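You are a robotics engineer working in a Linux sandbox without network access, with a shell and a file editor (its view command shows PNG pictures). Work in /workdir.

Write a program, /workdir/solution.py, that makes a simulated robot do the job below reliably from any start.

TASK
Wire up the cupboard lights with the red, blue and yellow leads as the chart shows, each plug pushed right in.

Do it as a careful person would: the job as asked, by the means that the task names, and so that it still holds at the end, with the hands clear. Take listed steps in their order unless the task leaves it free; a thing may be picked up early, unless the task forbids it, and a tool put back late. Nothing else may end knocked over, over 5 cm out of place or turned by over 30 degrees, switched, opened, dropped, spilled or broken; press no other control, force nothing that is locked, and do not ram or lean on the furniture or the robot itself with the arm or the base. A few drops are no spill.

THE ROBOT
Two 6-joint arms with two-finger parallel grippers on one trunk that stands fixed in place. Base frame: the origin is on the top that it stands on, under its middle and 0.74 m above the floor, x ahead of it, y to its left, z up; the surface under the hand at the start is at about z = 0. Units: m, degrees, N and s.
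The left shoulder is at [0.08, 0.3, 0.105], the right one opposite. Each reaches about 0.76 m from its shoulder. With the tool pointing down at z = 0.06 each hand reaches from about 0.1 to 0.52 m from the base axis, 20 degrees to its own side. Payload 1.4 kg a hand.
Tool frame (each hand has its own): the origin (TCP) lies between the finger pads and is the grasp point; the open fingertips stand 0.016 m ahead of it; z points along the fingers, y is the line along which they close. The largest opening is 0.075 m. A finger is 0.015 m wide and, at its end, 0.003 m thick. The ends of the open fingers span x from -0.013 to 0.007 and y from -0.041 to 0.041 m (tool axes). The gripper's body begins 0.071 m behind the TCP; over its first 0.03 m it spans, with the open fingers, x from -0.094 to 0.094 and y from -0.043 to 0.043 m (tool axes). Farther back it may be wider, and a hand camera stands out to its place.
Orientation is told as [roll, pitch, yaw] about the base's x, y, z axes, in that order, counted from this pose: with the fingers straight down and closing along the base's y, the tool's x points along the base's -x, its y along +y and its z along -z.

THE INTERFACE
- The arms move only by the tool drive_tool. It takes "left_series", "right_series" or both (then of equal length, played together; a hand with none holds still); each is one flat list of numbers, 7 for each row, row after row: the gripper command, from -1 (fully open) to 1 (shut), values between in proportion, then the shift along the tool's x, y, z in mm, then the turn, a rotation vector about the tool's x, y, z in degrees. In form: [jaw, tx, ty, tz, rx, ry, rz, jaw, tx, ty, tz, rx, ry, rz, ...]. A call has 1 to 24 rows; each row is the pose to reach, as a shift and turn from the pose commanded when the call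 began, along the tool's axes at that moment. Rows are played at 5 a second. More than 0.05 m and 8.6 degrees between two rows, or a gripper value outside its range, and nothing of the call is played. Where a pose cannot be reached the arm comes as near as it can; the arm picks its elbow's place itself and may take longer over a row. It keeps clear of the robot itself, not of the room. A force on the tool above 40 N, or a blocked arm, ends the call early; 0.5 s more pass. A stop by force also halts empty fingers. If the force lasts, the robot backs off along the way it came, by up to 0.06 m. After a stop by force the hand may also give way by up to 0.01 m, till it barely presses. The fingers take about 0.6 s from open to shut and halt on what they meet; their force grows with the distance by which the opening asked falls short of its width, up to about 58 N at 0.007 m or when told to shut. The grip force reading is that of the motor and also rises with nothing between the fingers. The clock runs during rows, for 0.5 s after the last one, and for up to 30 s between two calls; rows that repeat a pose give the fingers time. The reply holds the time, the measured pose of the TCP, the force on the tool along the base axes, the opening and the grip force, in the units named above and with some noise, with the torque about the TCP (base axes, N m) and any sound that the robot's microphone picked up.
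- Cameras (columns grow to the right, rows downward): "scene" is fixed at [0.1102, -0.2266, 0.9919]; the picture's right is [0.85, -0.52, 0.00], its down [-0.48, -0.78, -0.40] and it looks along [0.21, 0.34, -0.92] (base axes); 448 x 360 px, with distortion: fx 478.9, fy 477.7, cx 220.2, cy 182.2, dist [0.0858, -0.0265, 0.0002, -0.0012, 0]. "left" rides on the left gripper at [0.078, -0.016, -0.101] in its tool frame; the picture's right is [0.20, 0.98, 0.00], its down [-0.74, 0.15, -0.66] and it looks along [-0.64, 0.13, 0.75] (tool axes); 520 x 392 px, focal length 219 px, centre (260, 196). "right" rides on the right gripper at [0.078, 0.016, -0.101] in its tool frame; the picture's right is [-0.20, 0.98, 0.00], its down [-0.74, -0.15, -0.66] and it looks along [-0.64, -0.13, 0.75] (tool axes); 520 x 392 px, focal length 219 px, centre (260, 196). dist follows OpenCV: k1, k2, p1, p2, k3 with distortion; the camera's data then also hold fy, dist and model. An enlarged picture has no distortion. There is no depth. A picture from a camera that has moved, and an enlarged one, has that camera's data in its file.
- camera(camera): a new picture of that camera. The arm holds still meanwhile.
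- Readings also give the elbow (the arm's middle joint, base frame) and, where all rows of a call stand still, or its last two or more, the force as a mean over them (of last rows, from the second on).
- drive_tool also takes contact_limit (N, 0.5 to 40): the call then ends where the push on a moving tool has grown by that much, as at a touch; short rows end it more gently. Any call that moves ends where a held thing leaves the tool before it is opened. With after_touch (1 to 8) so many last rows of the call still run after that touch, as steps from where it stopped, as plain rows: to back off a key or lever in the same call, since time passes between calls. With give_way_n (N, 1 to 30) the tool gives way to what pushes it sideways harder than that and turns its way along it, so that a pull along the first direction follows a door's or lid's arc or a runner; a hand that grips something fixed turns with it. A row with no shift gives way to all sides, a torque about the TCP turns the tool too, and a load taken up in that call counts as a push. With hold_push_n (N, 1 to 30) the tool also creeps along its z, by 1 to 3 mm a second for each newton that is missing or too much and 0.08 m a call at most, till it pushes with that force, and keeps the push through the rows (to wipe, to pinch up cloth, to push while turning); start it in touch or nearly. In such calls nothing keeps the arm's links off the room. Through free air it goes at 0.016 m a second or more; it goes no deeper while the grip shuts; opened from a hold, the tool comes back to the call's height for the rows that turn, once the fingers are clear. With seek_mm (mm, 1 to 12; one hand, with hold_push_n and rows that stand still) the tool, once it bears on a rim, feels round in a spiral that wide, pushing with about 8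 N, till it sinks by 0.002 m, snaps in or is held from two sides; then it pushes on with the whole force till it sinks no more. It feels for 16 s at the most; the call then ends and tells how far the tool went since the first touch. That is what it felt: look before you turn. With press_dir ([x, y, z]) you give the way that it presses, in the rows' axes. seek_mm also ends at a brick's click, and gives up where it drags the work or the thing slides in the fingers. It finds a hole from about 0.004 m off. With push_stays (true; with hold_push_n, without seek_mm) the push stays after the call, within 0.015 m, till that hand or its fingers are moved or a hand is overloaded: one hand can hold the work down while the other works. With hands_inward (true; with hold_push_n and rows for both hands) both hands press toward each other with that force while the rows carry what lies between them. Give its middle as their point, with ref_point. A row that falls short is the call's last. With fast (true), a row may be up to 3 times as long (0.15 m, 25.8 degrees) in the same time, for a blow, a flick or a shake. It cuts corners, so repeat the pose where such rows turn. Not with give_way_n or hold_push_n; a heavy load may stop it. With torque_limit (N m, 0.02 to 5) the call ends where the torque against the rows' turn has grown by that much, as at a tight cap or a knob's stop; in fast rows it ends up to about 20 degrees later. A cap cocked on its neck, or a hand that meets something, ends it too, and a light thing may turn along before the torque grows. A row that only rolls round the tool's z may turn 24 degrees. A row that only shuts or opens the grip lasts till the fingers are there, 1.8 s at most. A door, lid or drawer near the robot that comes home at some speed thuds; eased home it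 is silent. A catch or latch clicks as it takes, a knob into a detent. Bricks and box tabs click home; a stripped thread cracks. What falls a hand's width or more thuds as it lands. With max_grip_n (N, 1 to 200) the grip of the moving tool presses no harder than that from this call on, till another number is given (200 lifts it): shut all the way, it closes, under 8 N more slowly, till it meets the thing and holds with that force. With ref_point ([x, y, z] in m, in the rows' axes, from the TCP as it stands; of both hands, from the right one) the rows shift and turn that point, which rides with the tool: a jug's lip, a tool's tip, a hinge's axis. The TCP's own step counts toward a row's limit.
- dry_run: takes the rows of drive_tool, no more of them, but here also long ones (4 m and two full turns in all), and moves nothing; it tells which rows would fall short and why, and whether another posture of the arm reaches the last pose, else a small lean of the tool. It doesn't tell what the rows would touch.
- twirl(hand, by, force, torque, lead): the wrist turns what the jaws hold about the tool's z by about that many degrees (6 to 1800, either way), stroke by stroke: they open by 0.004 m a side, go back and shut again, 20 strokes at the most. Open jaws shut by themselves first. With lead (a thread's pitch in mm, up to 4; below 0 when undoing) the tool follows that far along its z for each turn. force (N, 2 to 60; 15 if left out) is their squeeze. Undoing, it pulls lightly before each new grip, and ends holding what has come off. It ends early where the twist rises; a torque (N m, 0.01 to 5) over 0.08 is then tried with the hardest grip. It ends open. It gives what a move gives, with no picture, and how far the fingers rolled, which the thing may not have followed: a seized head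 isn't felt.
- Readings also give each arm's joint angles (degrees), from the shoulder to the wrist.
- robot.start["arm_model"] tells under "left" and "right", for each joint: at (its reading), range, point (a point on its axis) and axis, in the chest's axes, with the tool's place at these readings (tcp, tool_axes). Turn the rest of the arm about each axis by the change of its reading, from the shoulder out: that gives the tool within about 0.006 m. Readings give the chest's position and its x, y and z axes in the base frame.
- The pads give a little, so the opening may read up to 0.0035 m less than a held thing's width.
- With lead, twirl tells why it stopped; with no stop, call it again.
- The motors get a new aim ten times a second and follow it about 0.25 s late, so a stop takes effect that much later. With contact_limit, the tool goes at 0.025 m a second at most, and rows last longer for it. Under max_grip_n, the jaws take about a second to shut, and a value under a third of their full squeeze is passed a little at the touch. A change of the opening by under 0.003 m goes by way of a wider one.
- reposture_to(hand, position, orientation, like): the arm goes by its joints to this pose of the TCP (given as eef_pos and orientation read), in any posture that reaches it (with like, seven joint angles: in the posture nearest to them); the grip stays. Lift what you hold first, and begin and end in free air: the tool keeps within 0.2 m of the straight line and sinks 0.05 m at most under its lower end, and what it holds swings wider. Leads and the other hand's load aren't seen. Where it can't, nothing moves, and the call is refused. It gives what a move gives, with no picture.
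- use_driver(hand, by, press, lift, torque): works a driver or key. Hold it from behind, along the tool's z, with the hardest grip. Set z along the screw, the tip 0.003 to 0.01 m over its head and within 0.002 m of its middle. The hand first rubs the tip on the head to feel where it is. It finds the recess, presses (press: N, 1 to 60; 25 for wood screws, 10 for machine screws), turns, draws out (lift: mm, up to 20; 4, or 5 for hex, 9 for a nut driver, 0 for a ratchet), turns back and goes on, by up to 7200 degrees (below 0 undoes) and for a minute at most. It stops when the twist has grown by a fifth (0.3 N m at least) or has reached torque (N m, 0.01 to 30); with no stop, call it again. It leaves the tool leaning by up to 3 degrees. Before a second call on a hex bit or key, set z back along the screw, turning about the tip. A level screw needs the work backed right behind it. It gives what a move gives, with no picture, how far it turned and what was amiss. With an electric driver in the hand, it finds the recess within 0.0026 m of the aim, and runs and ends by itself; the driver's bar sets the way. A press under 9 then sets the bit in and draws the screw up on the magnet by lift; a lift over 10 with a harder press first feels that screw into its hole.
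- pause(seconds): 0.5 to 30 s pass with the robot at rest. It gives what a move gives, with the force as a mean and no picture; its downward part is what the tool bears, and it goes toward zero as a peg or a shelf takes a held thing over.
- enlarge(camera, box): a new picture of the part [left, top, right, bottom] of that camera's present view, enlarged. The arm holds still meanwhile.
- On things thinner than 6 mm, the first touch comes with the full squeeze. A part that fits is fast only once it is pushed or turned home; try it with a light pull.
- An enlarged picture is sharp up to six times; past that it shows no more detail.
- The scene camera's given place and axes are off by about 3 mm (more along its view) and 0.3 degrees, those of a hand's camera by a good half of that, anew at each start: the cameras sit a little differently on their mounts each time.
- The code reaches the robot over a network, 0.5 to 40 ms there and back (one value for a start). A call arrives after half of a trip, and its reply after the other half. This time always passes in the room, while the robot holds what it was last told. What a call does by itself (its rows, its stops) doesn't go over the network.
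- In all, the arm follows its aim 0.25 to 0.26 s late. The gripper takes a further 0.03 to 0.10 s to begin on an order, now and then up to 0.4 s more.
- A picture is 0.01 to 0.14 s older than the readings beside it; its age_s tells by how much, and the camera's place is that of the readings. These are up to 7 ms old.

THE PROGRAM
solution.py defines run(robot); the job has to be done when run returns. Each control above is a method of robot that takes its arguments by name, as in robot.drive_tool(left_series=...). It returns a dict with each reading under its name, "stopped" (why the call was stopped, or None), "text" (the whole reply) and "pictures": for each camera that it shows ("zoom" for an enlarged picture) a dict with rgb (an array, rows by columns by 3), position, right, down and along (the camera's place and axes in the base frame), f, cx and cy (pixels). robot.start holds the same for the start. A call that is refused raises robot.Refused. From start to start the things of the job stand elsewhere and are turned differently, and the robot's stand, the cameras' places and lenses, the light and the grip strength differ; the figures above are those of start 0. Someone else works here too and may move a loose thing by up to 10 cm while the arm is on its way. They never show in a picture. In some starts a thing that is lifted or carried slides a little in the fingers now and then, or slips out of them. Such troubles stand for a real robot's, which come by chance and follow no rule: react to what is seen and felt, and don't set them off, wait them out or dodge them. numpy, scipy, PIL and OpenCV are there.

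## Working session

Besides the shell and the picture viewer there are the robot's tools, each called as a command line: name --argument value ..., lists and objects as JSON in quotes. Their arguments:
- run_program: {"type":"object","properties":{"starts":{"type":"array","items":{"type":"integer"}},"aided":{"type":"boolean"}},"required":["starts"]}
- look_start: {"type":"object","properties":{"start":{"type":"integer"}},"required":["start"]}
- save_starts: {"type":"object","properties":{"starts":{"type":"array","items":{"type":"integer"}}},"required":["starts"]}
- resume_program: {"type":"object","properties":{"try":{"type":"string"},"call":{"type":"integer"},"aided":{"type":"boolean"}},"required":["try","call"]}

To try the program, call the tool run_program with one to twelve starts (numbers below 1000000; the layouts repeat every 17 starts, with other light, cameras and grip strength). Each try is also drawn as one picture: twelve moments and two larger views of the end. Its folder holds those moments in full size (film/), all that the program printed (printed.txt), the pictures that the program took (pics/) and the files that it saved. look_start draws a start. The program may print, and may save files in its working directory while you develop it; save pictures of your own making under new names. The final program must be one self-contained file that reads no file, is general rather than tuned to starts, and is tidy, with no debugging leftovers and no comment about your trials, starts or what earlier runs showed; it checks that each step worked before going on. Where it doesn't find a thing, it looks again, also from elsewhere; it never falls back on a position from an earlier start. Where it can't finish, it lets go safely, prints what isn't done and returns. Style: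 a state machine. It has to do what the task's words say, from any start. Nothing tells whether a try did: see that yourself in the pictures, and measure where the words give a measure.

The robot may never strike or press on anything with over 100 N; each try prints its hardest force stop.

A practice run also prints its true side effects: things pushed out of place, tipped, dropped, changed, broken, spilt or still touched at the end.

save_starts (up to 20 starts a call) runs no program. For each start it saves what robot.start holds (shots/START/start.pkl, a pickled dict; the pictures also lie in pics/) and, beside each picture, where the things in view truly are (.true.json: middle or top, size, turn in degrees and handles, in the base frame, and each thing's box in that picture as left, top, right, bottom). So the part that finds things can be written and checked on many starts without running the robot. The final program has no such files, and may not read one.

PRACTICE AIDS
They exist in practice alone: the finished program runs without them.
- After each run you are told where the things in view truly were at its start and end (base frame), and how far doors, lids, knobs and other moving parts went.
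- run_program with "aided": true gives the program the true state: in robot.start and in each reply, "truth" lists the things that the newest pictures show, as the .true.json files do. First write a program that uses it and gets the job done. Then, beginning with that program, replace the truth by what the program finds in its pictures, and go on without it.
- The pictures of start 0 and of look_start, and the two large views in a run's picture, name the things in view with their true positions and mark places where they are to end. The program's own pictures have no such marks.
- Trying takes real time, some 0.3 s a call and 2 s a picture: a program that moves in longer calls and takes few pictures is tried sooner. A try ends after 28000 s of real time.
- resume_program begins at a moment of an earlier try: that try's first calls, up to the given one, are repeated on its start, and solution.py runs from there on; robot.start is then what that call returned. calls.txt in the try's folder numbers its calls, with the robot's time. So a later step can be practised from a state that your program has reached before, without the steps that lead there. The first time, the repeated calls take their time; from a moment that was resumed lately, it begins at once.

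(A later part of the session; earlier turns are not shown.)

```bash
cd /workdir && cat src/c_plug.py src/d_bench.py
```

```text
# ---------------------------------------------------------------- the plugs
# A plug's frame lies in the middle of the body's front face, with x along the pin.

PLUG_WIDTH, PLUG_LENGTH, PIN_LENGTH = np.array([13.0, 25.0, 9.0]) * MM
MIDDLE, TIP = -X * PLUG_LENGTH / 2, X * PIN_LENGTH
# How far a plug may be from where it is expected: along and about its x, y and z, in mm and degrees.
LYING = (20, 20, 0.3, 1.5, 1.5, 30)
GRIPPED = (1, 3, 0.3, 3, 0.7, 5)
CARRIED = (0.5, 0.4, 0.7, 1, 2, 1)
SLID = (3, 1, 3, 2, 8, 4)
SOCKETED = (6, 0.5, 0.4, 8, 2, 2)
TINTS = {  # a mix of red, green and blue that is zero for grey and wood; the leading channel; the least ratio
    "red": ((1.0, -1.6, 0.6), 0, 0.27),
    "blue": ((-0.6, -0.4, 1.0), 2, 0.24),
    "yellow": ((-0.4, 1.4, -1.0), 1, 0.38),
}


def plug_parts(width=12.7, length=24.9, rounding=1.45, boot=(4.05, 2.35, 36.3)):
    """Points that span the body, the boot and the first bit of the lead."""
    quarter = np.linspace(0, 90, 5) * DEG
    octant = np.array([(np.cos(a) * np.cos(b), np.cos(a) * np.sin(b), np.sin(a)) for a in quarter for b in quarter])
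    corner = np.array([length, width, width]) / 2 + rounding * (octant - 1)
    body = np.vstack([corner * (x, y, z) for x in (-1, 1) for y in (-1, 1) for z in (-1, 1)]) - X * 12.5

    def rings(*cuts):
        return np.array([(-x, y, z) for x, radius in cuts for y, z in arc(0, 0, radius, radius, 0, 360)])

    return body * MM, rings((25, boot[0]), (boot[2], boot[1])) * MM, rings((37, 2.0), (44, 2.6)) * MM


PLUG_PARTS = plug_parts()


def tint(view, colour):
    """How strongly each pixel has the colour, and how far that is above the least for a lead."""
    if colour not in view.tints:
        grey = np.median((view.rgb[::4, ::4] + 4) / (view.gray[::4, ::4, None] + 4), axis=(0, 1))
        rgb = cv2.GaussianBlur(view.rgb / np.clip(grey, 0.8, 1.2).astype(np.float32), (0, 0), 0.6)
        mix, channel, least = TINTS[colour]
        strength = rgb @ np.float32(mix)
        view.tints[colour] = strength, strength / (rgb[..., channel] + 12) / np.float32(least)
    return view.tints[colour]


def colour_mask(view, colour):
    return (tint(view, colour)[1] > 1).astype(np.float32)


def silhouette(view, points):
    """The corners of the points' outline in the picture: places, pixels and the sides' outward normals."""
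    pixels = view.project(points)
    order = cv2.convexHull(pixels.astype(np.float32), returnPoints=False).ravel()
    order = np.r_[order, order[0]]
    sides = np.diff(pixels[order], axis=0)
    return points[order], pixels[order], sides[:, ::-1] * (1, -1) / (norm(sides)[:, None] + 1e-9)


def plug_outline(view, plug, hidden_side=0):
    """Places on the plug's outline, with their pixels and outward normals. A finger may hide one side."""
    shapes = [silhouette(view, plug @ part) for part in PLUG_PARTS]
    scale = view.f / view.depth(plug.p)
    pieces = []
    for shape in shapes[:2]:
        corners, pixels, normals = shape
        way = np.r_[0, np.cumsum(norm(np.diff(pixels, axis=0)))]
        stops = np.linspace(0, way[-1], int(np.clip(way[-1] / scale / (0.6 * MM), 8, 200)), endpoint=False)
        places = np.array([np.interp(stops, way, c) for c in corners.T]).T
        outline = view.project(places)
        x, y, _ = (plug.inverse() @ places).T
        free = (x < -23 * MM) | (hidden_side * y < 2.8 * MM - 0.13 * x) | (hidden_side == 0)
        for other in shapes:
            if other is not shape:
                free &= (outline @ other[2].T - (other[1][:-1] * other[2]).sum(axis=1)).max(axis=1) > 0.4 * MM * scale
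        pieces.append((places[free], outline[free], normals[np.searchsorted(way, stops, "right") - 1][free]))
    return map(np.concatenate, zip(*pieces))


def search_plug(view, colour, guesses, reach, hidden_side=0):
    """The guess, shifted across the line of sight by up to reach, whose outline fits the colour best."""
    mask = colour_mask(view, colour)
    steps = np.arange(-reach, reach + 1e-9, MM)
    shifts = np.stack(np.meshgrid(steps, steps), axis=-1).reshape(-1, 2)
    best = (-1, None)
    for guess in guesses:
        _, outline, normals = plug_outline(view, guess, hidden_side)
        scale = view.f / view.depth(guess.p)
        pixels = outline[None, ::2] + scale * shifts[:, None]
        gap = normals[::2] * max(1.2 * MM * scale, 1)
        score = ((view.sample(mask, pixels - gap) - view.sample(mask, pixels + gap)) * view.shows(pixels)).mean(axis=1)
        if score.max() > best[0]:
            best = (score.max(), guess.shifted(view.pose.R[:, :2] @ shifts[score.argmax()]))
    return best


def edge_misses(view, colour, outline, normals, reach, blur):
    """How far outside each point of an outline the colour ends, in pixels, and where it does end."""
    strength, ratio = tint(view, colour)
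    steps = np.arange(-reach - blur, reach + blur, blur / 6)
    pixels = outline[:, None] + steps[None, :, None] * normals[:, None]
    profile = view.sample(strength, pixels)
    drop = profile[:, :-12] - profile[:, 12:]
    edge = (view.sample(ratio, pixels)[:, :-12] > 0.85) & (drop > 0.45 * profile[:, :-12]) & (drop > 5)
    at = (drop * edge).argmax(axis=1)
    rows = np.arange(len(at))
    window = profile[rows[:, None], at[:, None] + np.arange(13)]
    share = np.clip((window - window[:, -1:]) / np.maximum(drop[rows, at], 1)[:, None], 0, 1)
    return steps[at] + blur / 6 * (share.sum(axis=1) - 0.5), edge[rows, at] & view.shows(outline, reach)


def fit_plug(view, colour, start, expected, freedom, hidden_side=0):
    """Fits a plug's outline to the picture. Returns its pose and the share of the outline that fits."""
    plug, axes = start, np.kron(np.eye(2), expected.R)
    prior = axes / (freedom * np.repeat([MM, DEG], 3)) ** 2 @ axes.T
    for reach in np.array([2.5, 2, 1.5, 1, 0.7, 0.7, 0.7]) * MM:
        places, outline, normals = plug_outline(view, plug, hidden_side)
        scale = view.f / view.depth(plug.p)
        misses, met = edge_misses(view, colour, outline, normals, max(reach * scale, 2), max(0.4 * MM * scale, 2))
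        slopes = view.f * normals @ view.pose.R[:, :2].T - np.outer(((outline - view.centre) * normals).sum(axis=1), view.pose.R[:, 2])
        slopes /= view.depth(places)[:, None]
        slopes = np.hstack([slopes, np.cross(places - plug.p, slopes)])
        noise = max(0.25 * reach * scale, 0.5)
        weights = met / (noise ** 2 + misses ** 2) / (1 + misses ** 2 / (2 * noise) ** 2) / 3
        information = prior + slopes.T @ (weights[:, None] * slopes)
        plug = plug.stepped(np.linalg.solve(information, slopes.T @ (weights * misses) - prior @ expected.step_to(plug)))
    return plug, np.mean(met & (abs(misses) < max(0.45 * MM * scale, 0.9)))


def locate_plug(view, colour, expected, freedom, reach, hidden_side=0):
    """Looks for a plug within reach of where it is expected. Returns what fit_plug does."""
    _, start = search_plug(view, colour, [expected], reach, hidden_side)
    return fit_plug(view, colour, start, expected, freedom, hidden_side)


def lying(middle, heading):
    R = turn(Z * heading)
    return Pose([middle[0], middle[1], PLUG_WIDTH / 2] - R @ MIDDLE, R)


def on_bench(points):
    """Which points lie on the open bench in front of the board."""
    return (points[..., 0] > -0.32) & (points[..., 0] < -5 * MM) & (abs(points[..., 1]) < 0.32)


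def rate_lying(view, colour, guess):
    """Fits a plug on the bench and rates it: the outline must fit and the lead must leave at the back."""
    plug, share = fit_plug(view, colour, guess, guess, LYING)
    axis = np.array([np.linspace(-30, -42, 6), np.linspace(10, 20, 6)])[..., None] * X * MM
    behind, ahead = view.sample(colour_mask(view, colour), view.project(plug @ axis)).mean(axis=1)
    return share + (behind - ahead) / 2, plug


def find_plugs(view, colour):
    """The plugs of a colour that lie on the bench, as (rating, pose)."""
    mask = cv2.morphologyEx(colour_mask(view, colour), cv2.MORPH_CLOSE, np.ones((3, 3))).astype(np.uint8)
    thickness = cv2.distanceTransform(mask, cv2.DIST_L2, 5)
    rows, columns = np.nonzero((thickness > 1.9) & (thickness == cv2.dilate(thickness, np.ones((5, 5)))))
    places = view.hit(np.c_[columns, rows] + 0.5, PLUG_WIDTH / 2)
    radii = thickness[rows, columns] * view.depth(places) / view.f
    plugs, tried = [], []
    for k in np.argsort(-radii):
        place = places[k]
        if not (5 * MM < radii[k] < 13 * MM and on_bench(place)) or any(norm(place - other) < 16 * MM for other in tried):
            continue
        tried.append(place)
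        score, guess = search_plug(view, colour, [lying(place, heading) for heading in np.arange(0, 360, 15) * DEG], 7 * MM)
        if score > 0.35:
            middle = view.hit(view.project(guess @ MIDDLE), PLUG_WIDTH / 2)
            fits = [rate_lying(view, colour, lying(middle, guess.heading + flip)) for flip in (0, np.pi)]
            rating, plug = max(fits, key=lambda fit: fit[0])
            if rating > 0.7 and on_bench(plug @ MIDDLE):
                plugs.append((rating, plug))
    return plugs


# ---------------------------------------------------------------- what lies on the bench
# Obstacles are rows of x, y, z and radius.

LEAD_RADIUS = 2.5 * MM
LEAD_GRIP = 1.5 * MM  # the opening asked for on a lead
LINK = 3 * MM  # between the points of a strand
LOOP_HEIGHT = 26 * MM  # of a lead that is plugged in at both ends
CELLS = np.mgrid[-320:-5:2, -320:320:2, 0:1].transpose(1, 2, 3, 0)[:, :, 0] * MM
NEIGHBOUR_BOXES = np.array([  # room left for the racks and the tool block beyond the board's ends
    [[-170, -360, 0], [200, -287, 46]],
    [[-170, 300, 0], [60, 360, 30]],
    [[-75, 304, 0], [5, 360, 80]],
    [[-70, 309, 0], [0, 360, 190]],
]) * MM
End = namedtuple("End", "place plug strand")  # a lead's loose end; its plug or its strand may be unseen


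def balls(places, radius):
    return np.c_[places, np.broadcast_to(radius, len(places))]


def lid(low, high):
    """Points all over the top of a box."""
    xs, ys = (np.linspace(low[k], high[k], int((high[k] - low[k]) / (8 * MM)) + 2) for k in (0, 1))
    return np.array([(x, y, high[2]) for x in xs for y in ys])


FIXTURES = balls(np.vstack([lid(*box) for box in (*BOARD_BOXES, *NEIGHBOUR_BOXES)]), 0)


def plug_balls(plug):
    along, radii = np.array([(5, -5, -12.5, -20, -31, -41), (3, 7.5, 7.5, 7.5, 4.5, 3)]) * MM
    return balls(plug @ np.outer(along, X), radii)


def trace(points):
    """The middle lines of the strands that the points form; gaps where leads cross are bridged."""
    if len(points) == 0:
        return []
    tree = cKDTree(points)
    links = tree.sparse_distance_matrix(tree, 26 * MM, output_type="coo_matrix").tocsr().power(2)
    count, labels = csgraph.connected_components(links)
    strands = []
    for members in (np.flatnonzero(labels == label) for label in range(count)):
        end = members[0]
        for _ in range(2):
            costs, before = csgraph.dijkstra(links, indices=end, return_predecessors=True)
            end = members[costs[members].argmax()]
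        path = [end]
        while before[path[-1]] >= 0:
            path.append(before[path[-1]])
        line = np.array([points[near].mean(axis=0) for near in tree.query_ball_point(points[path], 7 * MM)])
        strands.append(resample(line, LINK))
    return [strand for strand in strands if len(strand) > 8]


def crossings(line, other):
    """The places where two lines cross, seen from above."""
    a, b = (points[:, 0] + 1j * points[:, 1] for points in (line, other))
    along, across, apart = np.diff(a)[:, None], np.diff(b), b[:-1] - a[:-1, None]
    area = (along.conj() * across).imag + 1e-15
    shares = np.array([(apart.conj() * across).imag, (apart.conj() * along).imag]) / area
    return line[np.nonzero(np.all((shares >= 0) & (shares < 1), axis=0))[0]]


def unbroken(view, colour, strand, place):
    """How much of a lead's colour is left where it is faintest near a place."""
    line = resample(strand, 0.5 * MM)
    across = np.cross(np.gradient(line, axis=0), Z) / (0.5 * MM)
    points = line[:, None] + across[:, None] * np.arange(-4, 4.1, 0.5)[:, None] * MM
    strength = view.sample(tint(view, colour)[0], view.project(points)).max(axis=1)
    distance = norm(line - place)
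    return strength[distance < 7 * MM].min() / max(np.median(strength[distance < 25 * MM]), 1)


class Bench:
    """The loose plugs and the course of each lead, as some views show them."""

    def __init__(self, views, seated):
        self.views, self.seated, self.plugs, self.strands = views, dict(seated), {}, {}
        for colour in TINTS:
            cells = CELLS + Z * (LOOP_HEIGHT if list(seated.values()).count(colour) == 2 else LEAD_RADIUS)
            seen, fits = np.zeros(CELLS.shape[:2], bool), []
            for view in views:
                pixels = view.project(cells)
                near = abs(CELLS[..., 1] - view.pose.p[1]) < 0.2
                seen |= near & view.shows(pixels) & (view.sample(colour_mask(view, colour), pixels) > 0.5)
                fits += [(rating + view.f / view.depth(plug.p) / 1e4, plug) for rating, plug in find_plugs(view, colour)]
            points = cells[seen]
            self.strands[colour] = trace(points[::len(points) // 3000 + 1])
            plugs = []
            for _, plug in sorted(fits, key=lambda fit: -fit[0]):
                if all(norm(plug @ MIDDLE - other @ MIDDLE) > 12.5 * MM for other in plugs):
                    plugs.append(plug)
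            self.plugs[colour] = [self.facing_out(plug, colour) for plug in plugs[:2]]

    def ways(self, colour, plug=None):
        """A lead's strands, each from either end; with a plug, those that begin on it."""
        ways = [way for strand in self.strands[colour] for way in (strand, strand[::-1])]
        return [way for way in ways if plug is None or norm(way[0] - plug @ MIDDLE) < 25 * MM]

    def facing_out(self, plug, colour):
        """The plug, turned round if its lead seems to leave at its front."""
        ways = [way for way in self.ways(colour, plug) if len(way) > 20]
        backward = ways and all((plug.inverse() @ way[16])[0] > 5 * MM for way in ways)
        return lying(plug @ MIDDLE, plug.heading + np.pi) if backward else plug

    def ends(self, colour):
        """The loose ends of a lead, from right to left."""
        sockets = [socket_place(name) * (0, 1, 0) for name, held in self.seated.items() if held == colour]
        ends = [End(plug @ MIDDLE, plug, max(self.ways(colour, plug), key=len, default=None))
                for plug in self.plugs[colour][:2 - len(sockets)]]
        for way in sorted(self.ways(colour), key=lambda way: -way[0, 0] - abs(way[0, 1]) / 2):
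            taken = sockets + [end.place for end in ends]
            if len(taken) < 2 and len(way) > 15 and all(norm(way[0] - place) > 30 * MM for place in taken):
                ends.append(End(way[0], None, way))
        return sorted(ends, key=lambda end: end.place[1])

    def snares(self, upper, lower):
        """Whether one lead lies over another with an end of it inside its loop: they cross an odd number of times."""
        lead = []
        for a, b in product(self.strands[upper], self.strands[lower]):
            for place in crossings(a, b):
                views = [view for view in self.views if view.shows(view.project(place), 8)] or self.views
                view = min(views, key=lambda view: norm(view.pose.p - place))
                lead.append(unbroken(view, upper, a, place) - unbroken(view, lower, b, place))
        return len(lead) % 2 == 1 and sum(lead) > 0

    def hard(self):
        """What the gripper must not touch."""
        return np.vstack([FIXTURES, *(plug_balls(Pose(socket_place(name))) for name in self.seated)])

    def loose_plugs(self, but=None):
        plugs = [plug for plugs in self.plugs.values() for plug in plugs if plug is not but]
        return np.vstack([np.zeros((0, 4)), *map(plug_balls, plugs)])

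    def leads(self, colour, but, within=12 * MM):
        """The points of all leads, but for those of one colour that lie along a line."""
        points, line = [np.zeros((0, 3))], cKDTree(but)
        for other, strands in self.strands.items():
            points += [strand[(other != colour) | (line.query(strand)[0] > within)] for strand in strands]
        return balls(np.vstack(points), LEAD_RADIUS)


def follow_plug(view, colour, plug):
    """A lying plug as a nearer view shows it; None if it is no longer there."""
    guesses = [lying(plug @ MIDDLE, plug.heading + swing * DEG) for swing in (0, -8, 8)]
    _, guess = search_plug(view, colour, guesses, 10 * MM)
    rating, found = rate_lying(view, colour, lying(view.hit(view.project(guess @ MIDDLE), PLUG_WIDTH / 2), guess.heading))
    step = plug.step_to(found)
    return found if rating > 0.75 and norm(step[:3]) < 10 * MM and norm(step[3:]) < 15 * DEG else None


def follow_lead(view, colour, pinch):
    """A place on a lead, shifted across it to where a nearer view shows it; None if it is no longer there."""
    across = np.arange(-12, 12.1, 0.5) * MM
    points = np.stack(np.broadcast_arrays(np.arange(-8, 9)[:, None] * MM, across, LEAD_RADIUS), axis=-1)
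    cover = view.sample(colour_mask(view, colour), view.project(pinch @ points)).mean(axis=0)
    if cover.max() < 0.5:
        return None
    return pinch.shifted(pinch.R @ Y * np.average(across, weights=cover ** 4))
```

```bash
cd /workdir && cat src/e_arm.py src/f_plan.py
```

```text
# ---------------------------------------------------------------- the arms

JOINTS = [0, 1, 3, 4, 5, 6]
LAG = np.array([0.27, 0.9, 0.8, 0.55, 0.47, 0.47]) * DEG  # how far a joint usually trails its command
OFFSET_DOUBT = np.array([1.0, 1.0, 1.2, 2.0, 2.0, 2.0]) * DEG  # of the joints' readings: what stays ...
SLACK_DOUBT = np.array([0.3, 0.15, 0.2, 0.45, 0.45, 0.45]) * DEG  # ... and what changes as they move
STIFFNESS = np.array([80.0, 80.0, 80.0, 14.0, 10.0, 10.0])  # N m per radian
WIDEST = 75 * MM


class Hindered(Exception):
    """A move ended before its goal."""


class Slipped(Hindered):
    """The fingers lost touch with what they held."""


class Chain:
    """An arm's kinematics in the robot's base frame."""

    def __init__(self, model, chest):
        self.zero = np.array(model["at"])[JOINTS] * DEG
        self.limits = np.array(model["range"])[JOINTS] * DEG
        self.points = np.array(model["point"])[JOINTS] + chest
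        self.axes = np.array(model["axis"])[JOINTS]
        self.axes /= norm(self.axes)[:, None]
        self.tool = Pose(np.add(model["tcp"], chest), Rotation.from_matrix(np.array(model["tool_axes"]).T).as_matrix())

    def links(self, joints):
        link = Pose(np.zeros(3))
        for point, axis, angle in zip(self.points, self.axes, joints - self.zero):
            R = turn(axis * angle)
            link = link @ Pose(point - R @ point, R)
            yield link

    def pose(self, joints):
        return list(self.links(joints))[-1] @ self.tool

    def slopes(self, joints, place):
        """How a pose at this place, which rides with the tool, steps as each joint turns."""
        links = list(self.links(joints))
        points = np.array([link @ point for link, point in zip(links, self.points)])
        axes = np.array([link.R @ axis for link, axis in zip(links, self.axes)])
        return np.vstack([np.cross(axes, place - points).T, axes.T])

    def solve(self, goal, joints):
        for _ in range(40):
            pose = self.pose(joints)
            slopes = self.slopes(joints, pose.p)
            change = np.linalg.solve(slopes.T @ slopes + 1e-6 * np.eye(6), slopes.T @ pose.step_to(goal))
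            joints = joints + change / max(1, abs(change).max() / (15 * DEG))
            if abs(change).max() < 1e-5:
                break
        return joints

    def margin(self, joints):
        return min((joints - self.limits[:, 0]).min(), (self.limits[:, 1] - joints).min())


class Calibration:
    """A Kalman filter for the base's pose in the board's frame and the errors of the joint readings."""

    def __init__(self, base):
        self.reset(base)

    def reset(self, base):
        self.base = base
        self.errors = np.zeros(24)  # for each hand: six offsets, then six slacks
        doubt = np.r_[25 * MM, 25 * MM, 1 * MM, 0.2 * DEG, 0.2 * DEG, 4 * DEG, np.tile(np.r_[OFFSET_DOUBT, SLACK_DOUBT], 2)]
        self.doubt = np.diag(doubt ** 2)

    def joint_errors(self, side):
        return self.errors.reshape(2, 2, 6)[side].sum(axis=0)

    def loosen(self, side, travel):
        kept = 0.9 * np.exp(-abs(travel) / (3 * DEG))
        scale, slack = np.ones(30), slice(12 + 12 * side, 18 + 12 * side)
        scale[slack] = kept
        self.errors *= scale[6:]
        self.doubt *= np.outer(scale, scale)
        self.doubt[slack, slack] += np.diag((1 - kept ** 2) * SLACK_DOUBT ** 2)

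    def camera(self, arm):
        """The pose of an arm's camera, and how it steps with the filter's state."""
        joints = arm.joints + self.joint_errors(arm.side)
        camera = arm.chain.pose(joints) @ arm.mount
        pose = self.base @ camera
        slopes = np.zeros((6, 30))
        slopes[:, :6] = np.eye(6)
        slopes[:3, 3:6] = -skew(pose.p)
        by_joint = np.kron(np.eye(2), self.base.R) @ arm.chain.slopes(joints, camera.p)
        slopes[:, 6 + 12 * arm.side:18 + 12 * arm.side] = np.tile(by_joint, 2)
        return pose, slopes

    def learn(self, arm, seen, information, gradient):
        """Takes in a sighting, which put the arm's camera at the pose seen."""
        base, errors, change = self.base, self.errors, np.zeros(30)
        for _ in range(3):
            pose, slopes = self.camera(arm)
            gain = self.doubt @ slopes.T @ np.linalg.inv(np.eye(6) + information @ slopes @ self.doubt @ slopes.T)
            change = gain @ (gradient - information @ (seen.step_to(pose) - slopes @ change))
            self.base, self.errors = Pose(change[:3], turn(change[3:6])) @ base, errors + change[6:]
        doubt = self.doubt - gain @ information @ slopes @ self.doubt
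        self.doubt = (doubt + doubt.T) / 2


class Arm:
    """One arm with its gripper and camera. Its goals and poses are in the board's frame."""

    def __init__(self, robot, hand, calibration):
        self.robot, self.hand, self.side, self.calibration = robot, hand, HANDS.index(hand), calibration
        self.chain = Chain(robot.start["arm_model"][hand], robot.start["chest position"])
        self.joints = self.chain.zero
        self.read(robot.start)
        self.outward = 1 - 2 * self.side  # along y, to the arm's own side
        self.aim = self.joints  # the joint angles last commanded
        self.lags = LAG
        self.opening = WIDEST
        self.picture = robot.start["pictures"][hand]
        self.mount = self.chain.pose(self.joints).inverse() @ camera_pose(self.picture)

    def read(self, reply):
        roll, pitch, yaw = np.array(reply[self.hand + "_orientation"]) * DEG
        tool = Pose(reply[self.hand + "_eef_pos"], pointing(yaw, pitch, roll))
        joints = self.chain.solve(tool, np.array(reply[self.hand + "_joint angles"])[JOINTS] * DEG)
        self.calibration.loosen(self.side, joints - self.joints)
        self.joints, self.reply = joints, reply
        self.gap = reply[self.hand + "_finger_gap"]
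        self.force = self.calibration.base.R @ reply[self.hand + "_contact_force"]

    @property
    def pose(self):
        return self.calibration.base @ self.chain.pose(self.joints + self.calibration.joint_errors(self.side))

    def readings_at(self, goal):
        """What the joints will read with the tool at the goal."""
        errors = self.calibration.joint_errors(self.side)
        return self.chain.solve(self.calibration.base.inverse() @ goal, self.joints + errors) - errors

    def series(self, aims):
        """The rows that take the tool from its present command through these joint angles."""
        origin, rows = self.chain.pose(self.aim).inverse(), []
        for aim in aims:
            row = origin @ self.chain.pose(aim)
            rows += [1 - 2 * self.opening / WIDEST, *row.p / MM, *turn_vector(row.R) / DEG]
        return {self.hand + "_series": [float(n) for n in rows]}

    def reaches(self, *goals):
        """Whether the tool gets to the goals in easy postures, with room to spare towards the robot's body."""
        aims = []
        for goal in goals:
            aims.append(self.readings_at(goal.shifted(-X * 8 * MM)))
            if (self.chain.margin(aims[-1]) < 4 * DEG or aims[-1][2] < 28 * DEG
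                    or goal.p[1] * self.outward < -70 * MM):
                return False
        return "fall short" not in self.robot.dry_run(**self.series(aims))["text"]

    def drive(self, aims):
        """Commands these joint angles in turn."""
        for first in range(0, len(aims), 24):
            self.read(self.robot.drive_tool(**self.series(aims[first:first + 24])))
            if "out of reach" in self.reply["text"] or self.reply["stopped"]:
                self.aim = self.joints
                raise Slipped if "left the tool" in str(self.reply["stopped"]) else Hindered
            self.aim = aims[first:first + 24][-1]

    def lag(self, sense):
        """How far the command must lead joints that last fell (-1), rose (1) or stand still (0)."""
        return np.where(sense, sense * self.lags, self.aim - self.joints)

    def learn_lag(self, sense):
        """After a move in free air, joints that trail too far or too little tell of their friction and load."""
        excess = abs(sense) * np.clip(self.aim - self.joints - sense * self.lags, -1.5 * DEG, 1.5 * DEG)
        self.aim = self.aim - 0.5 * excess
        self.lags = np.clip(self.lags + 0.2 * sense * excess, 0.5 * LAG, 1.8 * LAG)

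    def move(self, *goals, stride=25 * MM, rest=4):
        """Goes through the goals on straight lines."""
        aims, pose, joints, sense = [], self.pose, self.joints, np.zeros(6)
        for goal in goals:
            step = pose.step_to(goal)
            count = int(max(norm(step[:3]) / stride, norm(step[3:]) / (5 * DEG))) + 1
            for share in np.arange(1, count + 1) / count:
                ahead = self.readings_at(pose.stepped(step * share))
                sense = np.where(abs(ahead - joints) < 0.06 * DEG, sense, np.sign(ahead - joints))
                joints = ahead
                aims.append(joints + self.lag(sense))
            pose, last_leg = goal, joints - self.readings_at(pose)
        self.drive(self.playable(aims + aims[-1:] * rest))
        if pose.p[2] > 25 * MM:
            self.learn_lag(sense * (sense * last_leg > 0.3 * DEG))

    def travel(self, *goals):
        """A move that ends in free air, where the command can't be far from the readings."""
        self.move(*goals, stride=40 * MM, rest=3)
        self.aim = self.joints + np.clip(self.aim - self.joints, -2 * LAG, 2 * LAG)

    def playable(self, aims):
        """The aims, with more put between those that are too far apart for one row."""
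        rows = []
        for start, end in zip([self.aim] + aims, aims):
            step = self.chain.pose(start).step_to(self.chain.pose(end))
            count = int(max(norm(step[:3]) / (45 * MM), norm(step[3:]) / (8 * DEG))) + 1
            rows += [start + (end - start) * k / count for k in range(1, count + 1)]
        return rows

    def nudge(self, point, place, free):
        """Brings a point of the tool to a place nearby with the first three joints, sparing the slack wrist."""
        slopes = self.chain.slopes(self.joints, self.chain.pose(self.joints) @ point)[:3, :3]
        travel = np.r_[np.linalg.solve(slopes, (place - self.pose @ point) @ self.calibration.base.R), np.zeros(3)]
        sense = np.sign(travel) * (abs(travel) > 0.06 * DEG)
        needed, lag = self.lag(sense), self.aim - self.joints
        lag = np.where(sense * (needed - lag) < 0.3 * DEG, lag, needed)
        self.drive(self.playable([self.joints + lag + travel * share for share in (0.3, 0.65, 1, 1, 1)]))
        self.learn_lag(sense * (abs(travel) > 0.15 * DEG) * free)

    def ease(self, aim, rest=2):
        """Shifts the command gently to joint angles nearby."""
        self.drive(self.playable([self.aim + (aim - self.aim) * share for share in (0.3, 0.65, 1)] + [aim] * rest))

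    def load(self, point, force):
        """How far the command must lead the joints for a point of the tool to push with a force."""
        slopes = self.chain.slopes(self.joints, self.chain.pose(self.joints) @ point)[:3]
        return force @ self.calibration.base.R @ slopes / STIFFNESS

    def grip(self, opening):
        self.opening = opening
        self.drive([self.aim] * 3)

    def view(self, picture):
        """The picture as a view, its pose set right by the board's marks where they show."""
        pose, slopes = self.calibration.camera(self)
        view, doubt = View(picture, pose), slopes @ self.calibration.doubt @ slopes.T
        sighting = sight_board(view, doubt, 5 if np.trace(doubt[:3, :3]) > (6 * MM) ** 2 else 2)
        if sighting:
            self.calibration.learn(self, view.pose, *sighting)
            view.pose = self.calibration.camera(self)[0]
        return view

    def look(self):
        return self.view(self.robot.camera(camera=self.hand)["pictures"][self.hand])

    def zoom(self, place, width):
        """An enlarged view round a place, so many pixels of the whole picture wide."""
        whole = View(self.picture, self.calibration.camera(self)[0])
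        half = whole.size * width / whole.size[0] / 2
        middle = np.clip(whole.project(place), half, whole.size - half)
        box = [int(round(n)) for n in (*middle - half, *middle + half)]
        return self.view(self.robot.enlarge(camera=self.hand, box=box)["pictures"]["zoom"])


# ---------------------------------------------------------------- what to do next

FINGERTIP = np.array([-3.5, 0, 16]) * MM  # the fingers' leading corner, in the tool's frame
LEAN = -15 * DEG  # the pitch of a grasp that keeps the gripper off the board while a plug goes in
UPRIGHT = 8 * DEG  # that of a grasp close to the robot's body
LEADS = {colour: sorted(sockets, key=SOCKETS.get) for colour, *sockets in CHART}  # sockets from right to left
SWEEP = {"red": (30, 30, 300), "blue": (130, 30, 140)}  # the room a lead needs right of, left of and before its sockets, mm
PIN_AND_TAIL = np.array([TIP, -X * 36 * MM])
WORST_SPOT = 0.8
APART = 32 * MM  # between two plugs, for the fingers to take either


def lead_of(socket):
    return next(colour for colour, sockets in LEADS.items() if socket in sockets)


@dataclass
class Errand:
    """One end of a lead, how it is taken, and where it goes: into its socket, or else to a spot."""

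    colour: str
    socket: str
    arm: Arm
    plug: Pose = None
    pitch: float = LEAN
    opening: float = 24 * MM
    pinch: Pose = None  # where the lead is taken if its plug can't be
    spot: Pose = None
    held: Pose = None  # the plug in the tool's frame, while it is in the fingers
    snapped: bool = False

    def laid_at(self, spot):
        """The tool's pose as it leaves the end at a spot."""
        if self.pinch is None:
            return grasp(spot, self.pitch)
        pinch = spot @ self.plug.inverse() @ self.pinch
        return fingers_at(pinch.p + 3 * MM * Z, pinch.heading)


def fingers_at(place, yaw, pitch=0.0):
    R = pointing(yaw, pitch)
    return Pose(place - R @ FINGERTIP, R)


def grasp(plug, pitch=LEAN):
    below = 1.5 * MM if pitch < 0 else 4 * MM
    return fingers_at(plug @ (-17 * MM * X) - below * Z, plug.heading, pitch)


def clearance(tool, opening, obstacles):
    """The least gap between the obstacles and the gripper, the room between its fingers included."""
    x, y, z = (tool.inverse() @ obstacles[:, :3]).T / MM
    up, half = 16 - z, opening / MM / 2
    thickness = np.maximum(3 + 0.18 * up, 0.47 * up - 3.4)
    fingers = np.max([0.8 * (-3.5 - x) - 0.6 * up, x - 7 - 0.2 * up, abs(y) - half - thickness, -up - 2, up - 87], axis=0)
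    body = np.max([abs(x) - 94, abs(y) - max(43, half + 27), 87 - up], axis=0)
    return (np.minimum(fingers, body) * MM - obstacles[:, 3]).min(initial=1)


def gap(some, others):
    """The least gap between two sets of balls."""
    return (norm(some[:, None, :3] - others[:, :3]) - some[:, 3:] - others[:, 3]).min(initial=1)


class Planner:
    """Chooses the next errand for the bench as it lies."""

    def __init__(self, arms, bench, tries):
        self.arms, self.bench, self.tries, self.hard = arms, bench, tries, bench.hard()
        self.brush = 3 * MM * tries["stuck"]  # how far the fingers may push loose things aside
        self.waiting = [colour for colour, sockets in LEADS.items() if not set(sockets) <= set(bench.seated)]
        self.loose = {}  # socket: the end that belongs in it, for the leads whose loose ends were all found
        for colour in self.waiting:
            sockets, ends = [name for name in LEADS[colour] if name not in bench.seated], bench.ends(colour)
            self.loose.update(zip(sockets, ends) if len(ends) == len(sockets) else ())

    def open_ends(self, colour):
        return [(socket, end) for socket, end in self.loose.items() if socket in LEADS[colour]]

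    def before(self, colour):
        """The leads that are still to be plugged in before this one."""
        return self.waiting[:self.waiting.index(colour)]

    def arms_for(self, socket):
        """The arm that serves a socket, then the other."""
        return self.arms if SOCKETS[socket] > 0 else self.arms[::-1]

    def next_errand(self):
        """Clears the way for the next lead, then plugs in one of its ends or brings that end within reach."""
        sockets = sorted((socket for socket, _ in self.open_ends(self.waiting[0])), key=self.urgency, reverse=True)
        for socket, past in chain(self.snaring(), self.in_the_way()) if sockets else []:
            if self.tries[socket, "shift"] < 5 and (errand := self.shift(socket, past)):
                return errand
        for socket in sockets:
            if errand := self.by_plug(socket, self.arms_for(socket)[:1], [LEAN]):
                return errand
            if self.tries[socket, "shift"] < 10 and (errand := self.shift(socket)):
                return errand
        return None

    def snaring(self):
        """Ends that must be lifted back over a later lead's plug, with that plug's place: else the leads would hook."""
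        order = sorted(self.loose, key=SOCKETS.get)
        for right, left in zip(order, order[1:]):
            later, earlier, place, y = lead_of(right), lead_of(left), self.loose[right].place, self.loose[left].place[1]
            if earlier in self.before(later) and y < place[1] + 45 * MM and self.covered(place, later):
                astray = y < socket_place(right)[1] - 20 * MM and not self.bench.snares(later, earlier)
                if self.bench.snares(earlier, later) or astray and later != self.waiting[-1]:
                    yield left, place

    def in_the_way(self):
        """Ends that must give way to an earlier lead, the last lead's first. Of a short lead, the far end goes first."""
        for colour in self.waiting[:0:-1]:
            ends = self.open_ends(colour)
            near = [end.place for _, end in ends if self.covered(end.place, colour)]
            for socket, end in ends:
                lagging = end.place[1] > self.home(socket) + 15 * MM and any(norm(end.place - place) < 0.14 for place in near)
                if lagging or self.covered(end.place, colour):
                    yield socket, None

    def zone(self, colour):
        """The right, left and rear edge of the room that a lead needs, its own loose plugs included."""
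        right, left = (socket_place(name)[1] for name in LEADS[colour])
        plugs = [end.place[1] - APART for _, end in self.open_ends(colour)]
        return min([right - SWEEP[colour][0] * MM, *plugs]), left + SWEEP[colour][1] * MM, -SWEEP[colour][2] * MM

    def covered(self, place, colour, margin=0.0):
        """Whether a plug that lies here is in the way of an earlier lead, or will be under its loop."""
        return any(right - margin < place[1] < left + margin and place[0] > rear - margin
                   for right, left, rear in map(self.zone, self.before(colour)))

    def home(self, socket):
        """The y at which an end is best laid: before its socket, unless an earlier lead beside it needs that room."""
        colour = lead_of(socket)
        edge = socket_place(LEADS[colour][1])[1]
        room = [self.zone(lead)[0] - 14 * MM - edge for lead in self.before(colour) if socket_place(LEADS[lead][0])[1] > edge]
        return socket_place(socket)[1] + min([0, *room])

    def urgency(self, socket):
        """First the socket with no other plug lying before it, then the one beside a plug that is in."""
        home = socket_place(socket)
        lane = balls(home * (0, 1, 0) - np.outer(np.arange(0, 90, 10) * MM, X), 0)
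        beside = min((norm(home - socket_place(name)) for name in self.bench.seated), default=0)
        return min(gap(lane, self.bench.loose_plugs(self.loose[socket].plug)), 10 * MM), -beside

    def room(self, tool, opening, hard, plugs, leads):
        """How much room the gripper has to spare as it comes down to a pose."""
        way = min(clearance(tool.shifted(Z * height * MM), opening, hard) for height in (0, 40, 90))
        loose = min(clearance(tool, opening, plugs) - 2 * MM, clearance(tool, opening, leads) - 0.5 * MM)
        return min(way - 4 * MM, loose + self.brush)

    def by_plug(self, socket, arms, pitches):
        colour, end = lead_of(socket), self.loose[socket]
        if end.plug is None or self.tries[socket, "grasp"] >= 3:
            return None
        own = end.plug @ np.outer(np.arange(10, -45, -5) * MM, X)
        obstacles = self.hard, self.bench.loose_plugs(end.plug), self.bench.leads(colour, own)
        for arm, pitch in product(arms, pitches):
            tool = grasp(end.plug, pitch)
            opening = next((o for o in np.array([32, 28, 24, 21]) * MM if self.room(tool, o, *obstacles) > 0), None)
            if opening and arm.reaches(tool.shifted(Z * 90 * MM), tool):
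                return Errand(colour, socket, arm, end.plug, pitch, opening)
        return None

    def by_lead(self, socket):
        """Errands that pinch the lead, beginning with those nearest to its plug."""
        colour, end = lead_of(socket), self.loose[socket]
        if end.strand is None:
            return
        onward = end.strand[0] - end.strand[6]
        plug = end.plug or lying(end.strand[0] + 1.5 * onward, np.arctan2(onward[1], onward[0]))
        nearest = (39 + 12 * (self.tries[socket, "pinch"] % 3)) * MM
        for k in range(3, min(70, len(end.strand) - 4)):
            if norm(end.strand[k] - plug.p) < nearest:
                continue
            tangent = end.strand[k - 3] - end.strand[k + 3]
            leads = self.bench.leads(colour, end.strand[max(k - 10, 0):k + 11])
            for swing in np.array([0, -15, 15, 180]) * DEG:
                pinch = Pose(end.strand[k] * (1, 1, 0), turn(Z * (np.arctan2(tangent[1], tangent[0]) + swing)))
                tool = fingers_at(pinch.p, pinch.heading)
                if abs(pinch.heading) < 100 * DEG and self.room(tool, 18 * MM, self.hard, self.bench.loose_plugs(end.plug), leads) > 0:
                    if arm := next((arm for arm in self.arms_for(socket) if arm.reaches(tool.shifted(Z * 90 * MM), tool)), None):
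                        yield Errand(colour, socket, arm, plug, 0.0, 18 * MM, pinch)
                        nearest = norm(pinch.p - plug.p) + 9 * MM
                        break

    def shift(self, socket, past=None):
        """An errand that takes an end to a better spot on the bench."""
        direct = self.by_plug(socket, self.arms_for(socket), [LEAN, UPRIGHT])
        for errands in ([direct] if direct else [], islice(self.by_lead(socket), 4)):
            best, least = None, WORST_SPOT
            for errand in errands:
                errand.spot, least = self.free_spot(errand, self.loose[socket], past, least)
                best = errand if errand.spot else best
            if best and norm(best.spot @ PIN_AND_TAIL - best.plug @ PIN_AND_TAIL).max() > 8 * MM:
                return best
        return None

    def free_spot(self, errand, end, past=None, least=WORST_SPOT):
        """The cheapest spot where the errand's plug will be easy to take in its turn, and its cost.

        Costs count like distances. With past, the spot must lie to the left of that place.
        """
        colour, home = errand.colour, self.home(errand.socket)
        partner = next(name for name in LEADS[colour] if name != errand.socket)
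        lane, fixed = self.home(partner), partner in self.bench.seated
        others = [other.place for other in self.bench.ends(colour) if norm(other.place - end.place) > 15 * MM]
        anchor = max(others, key=lambda other: norm(other - end.place), default=socket_place(partner) + MIDDLE)
        plugs = self.bench.loose_plugs(end.plug)
        leads = self.bench.leads(colour, end.place[None], 70 * MM)
        tail = norm(errand.pinch.p - errand.plug.p) if errand.pinch else 0
        spots = []
        for x, y, heading in product(np.arange(-45, -190, -8) * MM, np.arange(-252, 253, 6) * MM, np.arange(-2, 3) * 0.4):
            apart = (y - anchor[1]) * np.sign(home - lane)
            stretch = np.hypot(x - anchor[0], apart) - abs(home - lane) - 50 * MM
            cost = np.hypot((x + 60 * MM) / 2, y - home) + 0.3 * np.hypot(x - end.place[0], y - end.place[1]) + 0.04 * abs(heading)
            cost += 5 * max(60 * MM - apart, 0) + (10 if fixed else 0.3) * max(stretch, 0)
            cost += 3 * max(30 * MM - abs(y - lane), 0) * (x > -0.12)
            cost += 0.25 * self.covered((x, y), colour, 10 * MM)
            if past is None or (y > past[1] + APART and x > past[0] - 40 * MM):
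                spots.append((cost, (x, y), heading))
        server, best = self.arms_for(errand.socket)[0], None
        for cost, middle, heading in sorted(spots):
            if cost > least:
                break
            spot = lying(middle, heading)
            spare = min(self.room(grasp(spot), 24 * MM, self.hard, plugs, leads), gap(plug_balls(spot), np.vstack([plugs, leads])))
            cost += 8 * max(4 * MM + 0.12 * tail - spare, 0) + 20 * max(-spare, 0)
            last = errand.laid_at(spot)
            if tail > 65 * MM:  # a long tail follows the fingers' way, not their turn
                cost += tail / 2 + norm((last @ FINGERTIP - errand.pinch.p - spot.p + errand.plug.p)[:2]) / 2
            if (cost < least - 4 * MM and clearance(last, errand.opening, self.hard) > 4 * MM
                    and errand.arm.reaches(last) and server.reaches(grasp(spot))):
                best, least = spot, cost
        return best, least
```

```bash
cd /workdir && cat mk.sh dev/logger.py dev/ov.sh dev/tr.sh; ls dev; ls runs | tail -15
```

```text
#!/bin/sh
cd /workdir; cat src/[a-y]_*.py "$@" dev/logger.py > solution.py; python3 -c "import ast;ast.parse(open('solution.py').read())"


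import pickle as _pickle, traceback as _tb
np.set_printoptions(precision=1, suppress=True, linewidth=220)
LOG, NOTES, TRACE = [], [], []
def _t(*a): TRACE.append(' '.join(str(x) for x in (len(LOG) - 1, *a)))
def _pp(p): return '%s h%.0f' % (p.p / MM, p.heading / DEG) if p is not None else None
class _Logged:
    def __init__(s, robot):
        s._r = robot; s.start = robot.start; s.Refused = robot.Refused; LOG.append(('start', {}, robot.start))
    def __getattr__(s, name):
        f = getattr(s._r, name)
        def call(**k):
            try: o = f(**k)
            except s.Refused as e: _t('REFUSED', name, e); LOG.append((name, k, dict(refused=str(e)))); raise
            LOG.append((name, k, dict(o, pictures={n: {a: b for a, b in p.items() if a != 'rgb'} for n, p in o.get('pictures', {}).items()})))
            if name == 'dry_run' and 'short' in o['text']: _t('    dry', o['text'][:130])
            return o
        return call
def _wrap(owner, name, after):
    f = getattr(owner, name) if owner else globals()[name]
    def g(*a, **k):
        try: r = f(*a, **k)
        except Hindered: after('HINDERED', *a); raise
        after(r, *a); return r
    setattr(owner, name, g) if owner else globals().__setitem__(name, g)
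def _tool(a):
    p = a.pose; return '%s %s %s' % (a.hand[0], (p @ FINGERTIP) / MM, Rotation.from_matrix(p.R @ np.diag([-1., 1, -1])).as_euler('xyz', degrees=True))
JOB = []
def _tip(a):
    e = JOB[0].errand if JOB else None
    if e and e.held and e.arm is a and not e.spot:
        p = a.pose @ e.held; return 'tip %s %s' % ((p @ TIP - socket_place(e.socket)) / MM, turn_vector(p.R) / DEG)
    return ''
def _drove(r, a, *_):
    _t('    drive', _tool(a), 'F', a.force, 'lag', (a.aim - a.joints) / DEG, 'gap %.1f' % (a.gap / MM), a.reply.get('heard', ''), a.reply['stopped'] or '', 'SHORT ' + a.reply['text'][:200] if 'out of reach' in a.reply['text'] else '')
def _viewed(v, a, *_):
    NOTES.append(dict(call=len(LOG) - 1, hand=a.hand, pose=(v.pose.p, v.pose.R), base=(a.calibration.base.p, a.calibration.base.R)))
    _t('    view', v.marks, _tool(a), _tip(a))
def _located(r, v, c, exp, *_):
    NOTES[-1].update(plug=(r[0].p, r[0].R), colour=c); s = exp.step_to(r[0])
    _t('    locate', _pp(r[0]), 'share %.2f' % r[1], 'step', s[:3] / MM, s[3:] / DEG)
def _followed(r, v, c, p):
    if r: NOTES[-1].update(plug=(r.p, r.R), colour=c)
    _t('    follow', _pp(r))
def _planned(e, P):
    B = P.bench; NOTES.append(dict(call=len(LOG) - 1, seated=dict(B.seated), errand=e and dict(spot=e.spot and (e.spot.p, e.spot.R), src=(e.pinch or e.plug).p)))
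    _t('    plugs', {k: [_pp(p) for p in v] for k, v in B.plugs.items()})
    _t('  ERRAND', e and '%s %s %s plug %s open %.0f pitch %.0f pinch %s tail %.0f spot %s' % (e.colour, e.socket, e.arm.hand, _pp(e.plug), e.opening / MM, e.pitch / DEG, _pp(e.pinch), norm(e.pinch.p - e.plug.p) / MM if e.pinch else 0, _pp(e.spot)))
_wrap(Arm, 'drive', _drove); _wrap(Arm, 'view', _viewed); _wrap(None, 'locate_plug', _located)
_wrap(None, 'follow_plug', _followed); _wrap(None, 'follow_lead', lambda r, *a: _t('    lead', _pp(r))); _wrap(Planner, 'next_errand', _planned)
_wrap(Job, '__init__', lambda r, j, *a: JOB.append(j))
for _s in State:
    if _s is not State.DONE: _wrap(Job, _s.name.lower(), lambda r, j, n=_s.name: _t('STATE', n, '->', getattr(r, 'name', r)))
_run = run
def run(robot):
    try: _run(_Logged(robot))
    except Exception: print(_tb.format_exc())
    finally:
        _pickle.dump(LOG, open('log.pkl', 'wb')); _pickle.dump(NOTES, open('notes.pkl', 'wb')); open('trace.txt', 'w').write('\n'.join(TRACE) + '\n')
#!/bin/sh
# overview of runs
for r in "$@"; do echo "== $r"; grep -E "ERRAND|RECOVER|HINDER|REFUSED|SHORT|stopped|-> AIM|SOCKET" $r/trace.txt | grep -v -E "CARRY -> AIM|STATE RECOVER -> SURVEY" | sed -e 's/  */ /g' -e 's/\.[0-9]* / /g' -e 's/ *6\.[0-9]*\]/]/g' -e 's/pinch None tail 0 //' -e 's/spot None//' -e 's/pitch -15 //' -e 's/F \[.*gap/gap/' -e 's/; the commanded.*//' | cut -c1-170; done
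#!/bin/sh
# tr.sh run from to
awk -v a=$2 -v b=$3 '$1>=a && $1<=b' /workdir/runs/$1/trace.txt | cut -c1-${4:-190}
aims.py
ba0.py
ba1.py
base.py
cam.py
drawb.py
e1.py
e2.py
e3.py
ed.py
fing.py
fk1.py
grid.py
held.py
kin.py
lagfit.py
lib.py
logger.py
mkS.py
mv.py
ov.sh
plugcal.py
plugdims.py
plugview.py
pv.py
seat.py
stiff.py
sv.py
tdbg.py
tlay.py
tplan.py
tq.py
tr.sh
track.py
tx.py
x1.py
x2.py
x3.py
x4.py
x5.py
x6.py
xlib.py
014_start4
014_start5
015_start3
015_start4
015_start7
015_start9
016_start40
016_start42
016_start44
016_start45
016_start46
016_start47
016_start48
016_start49
016_start50
```

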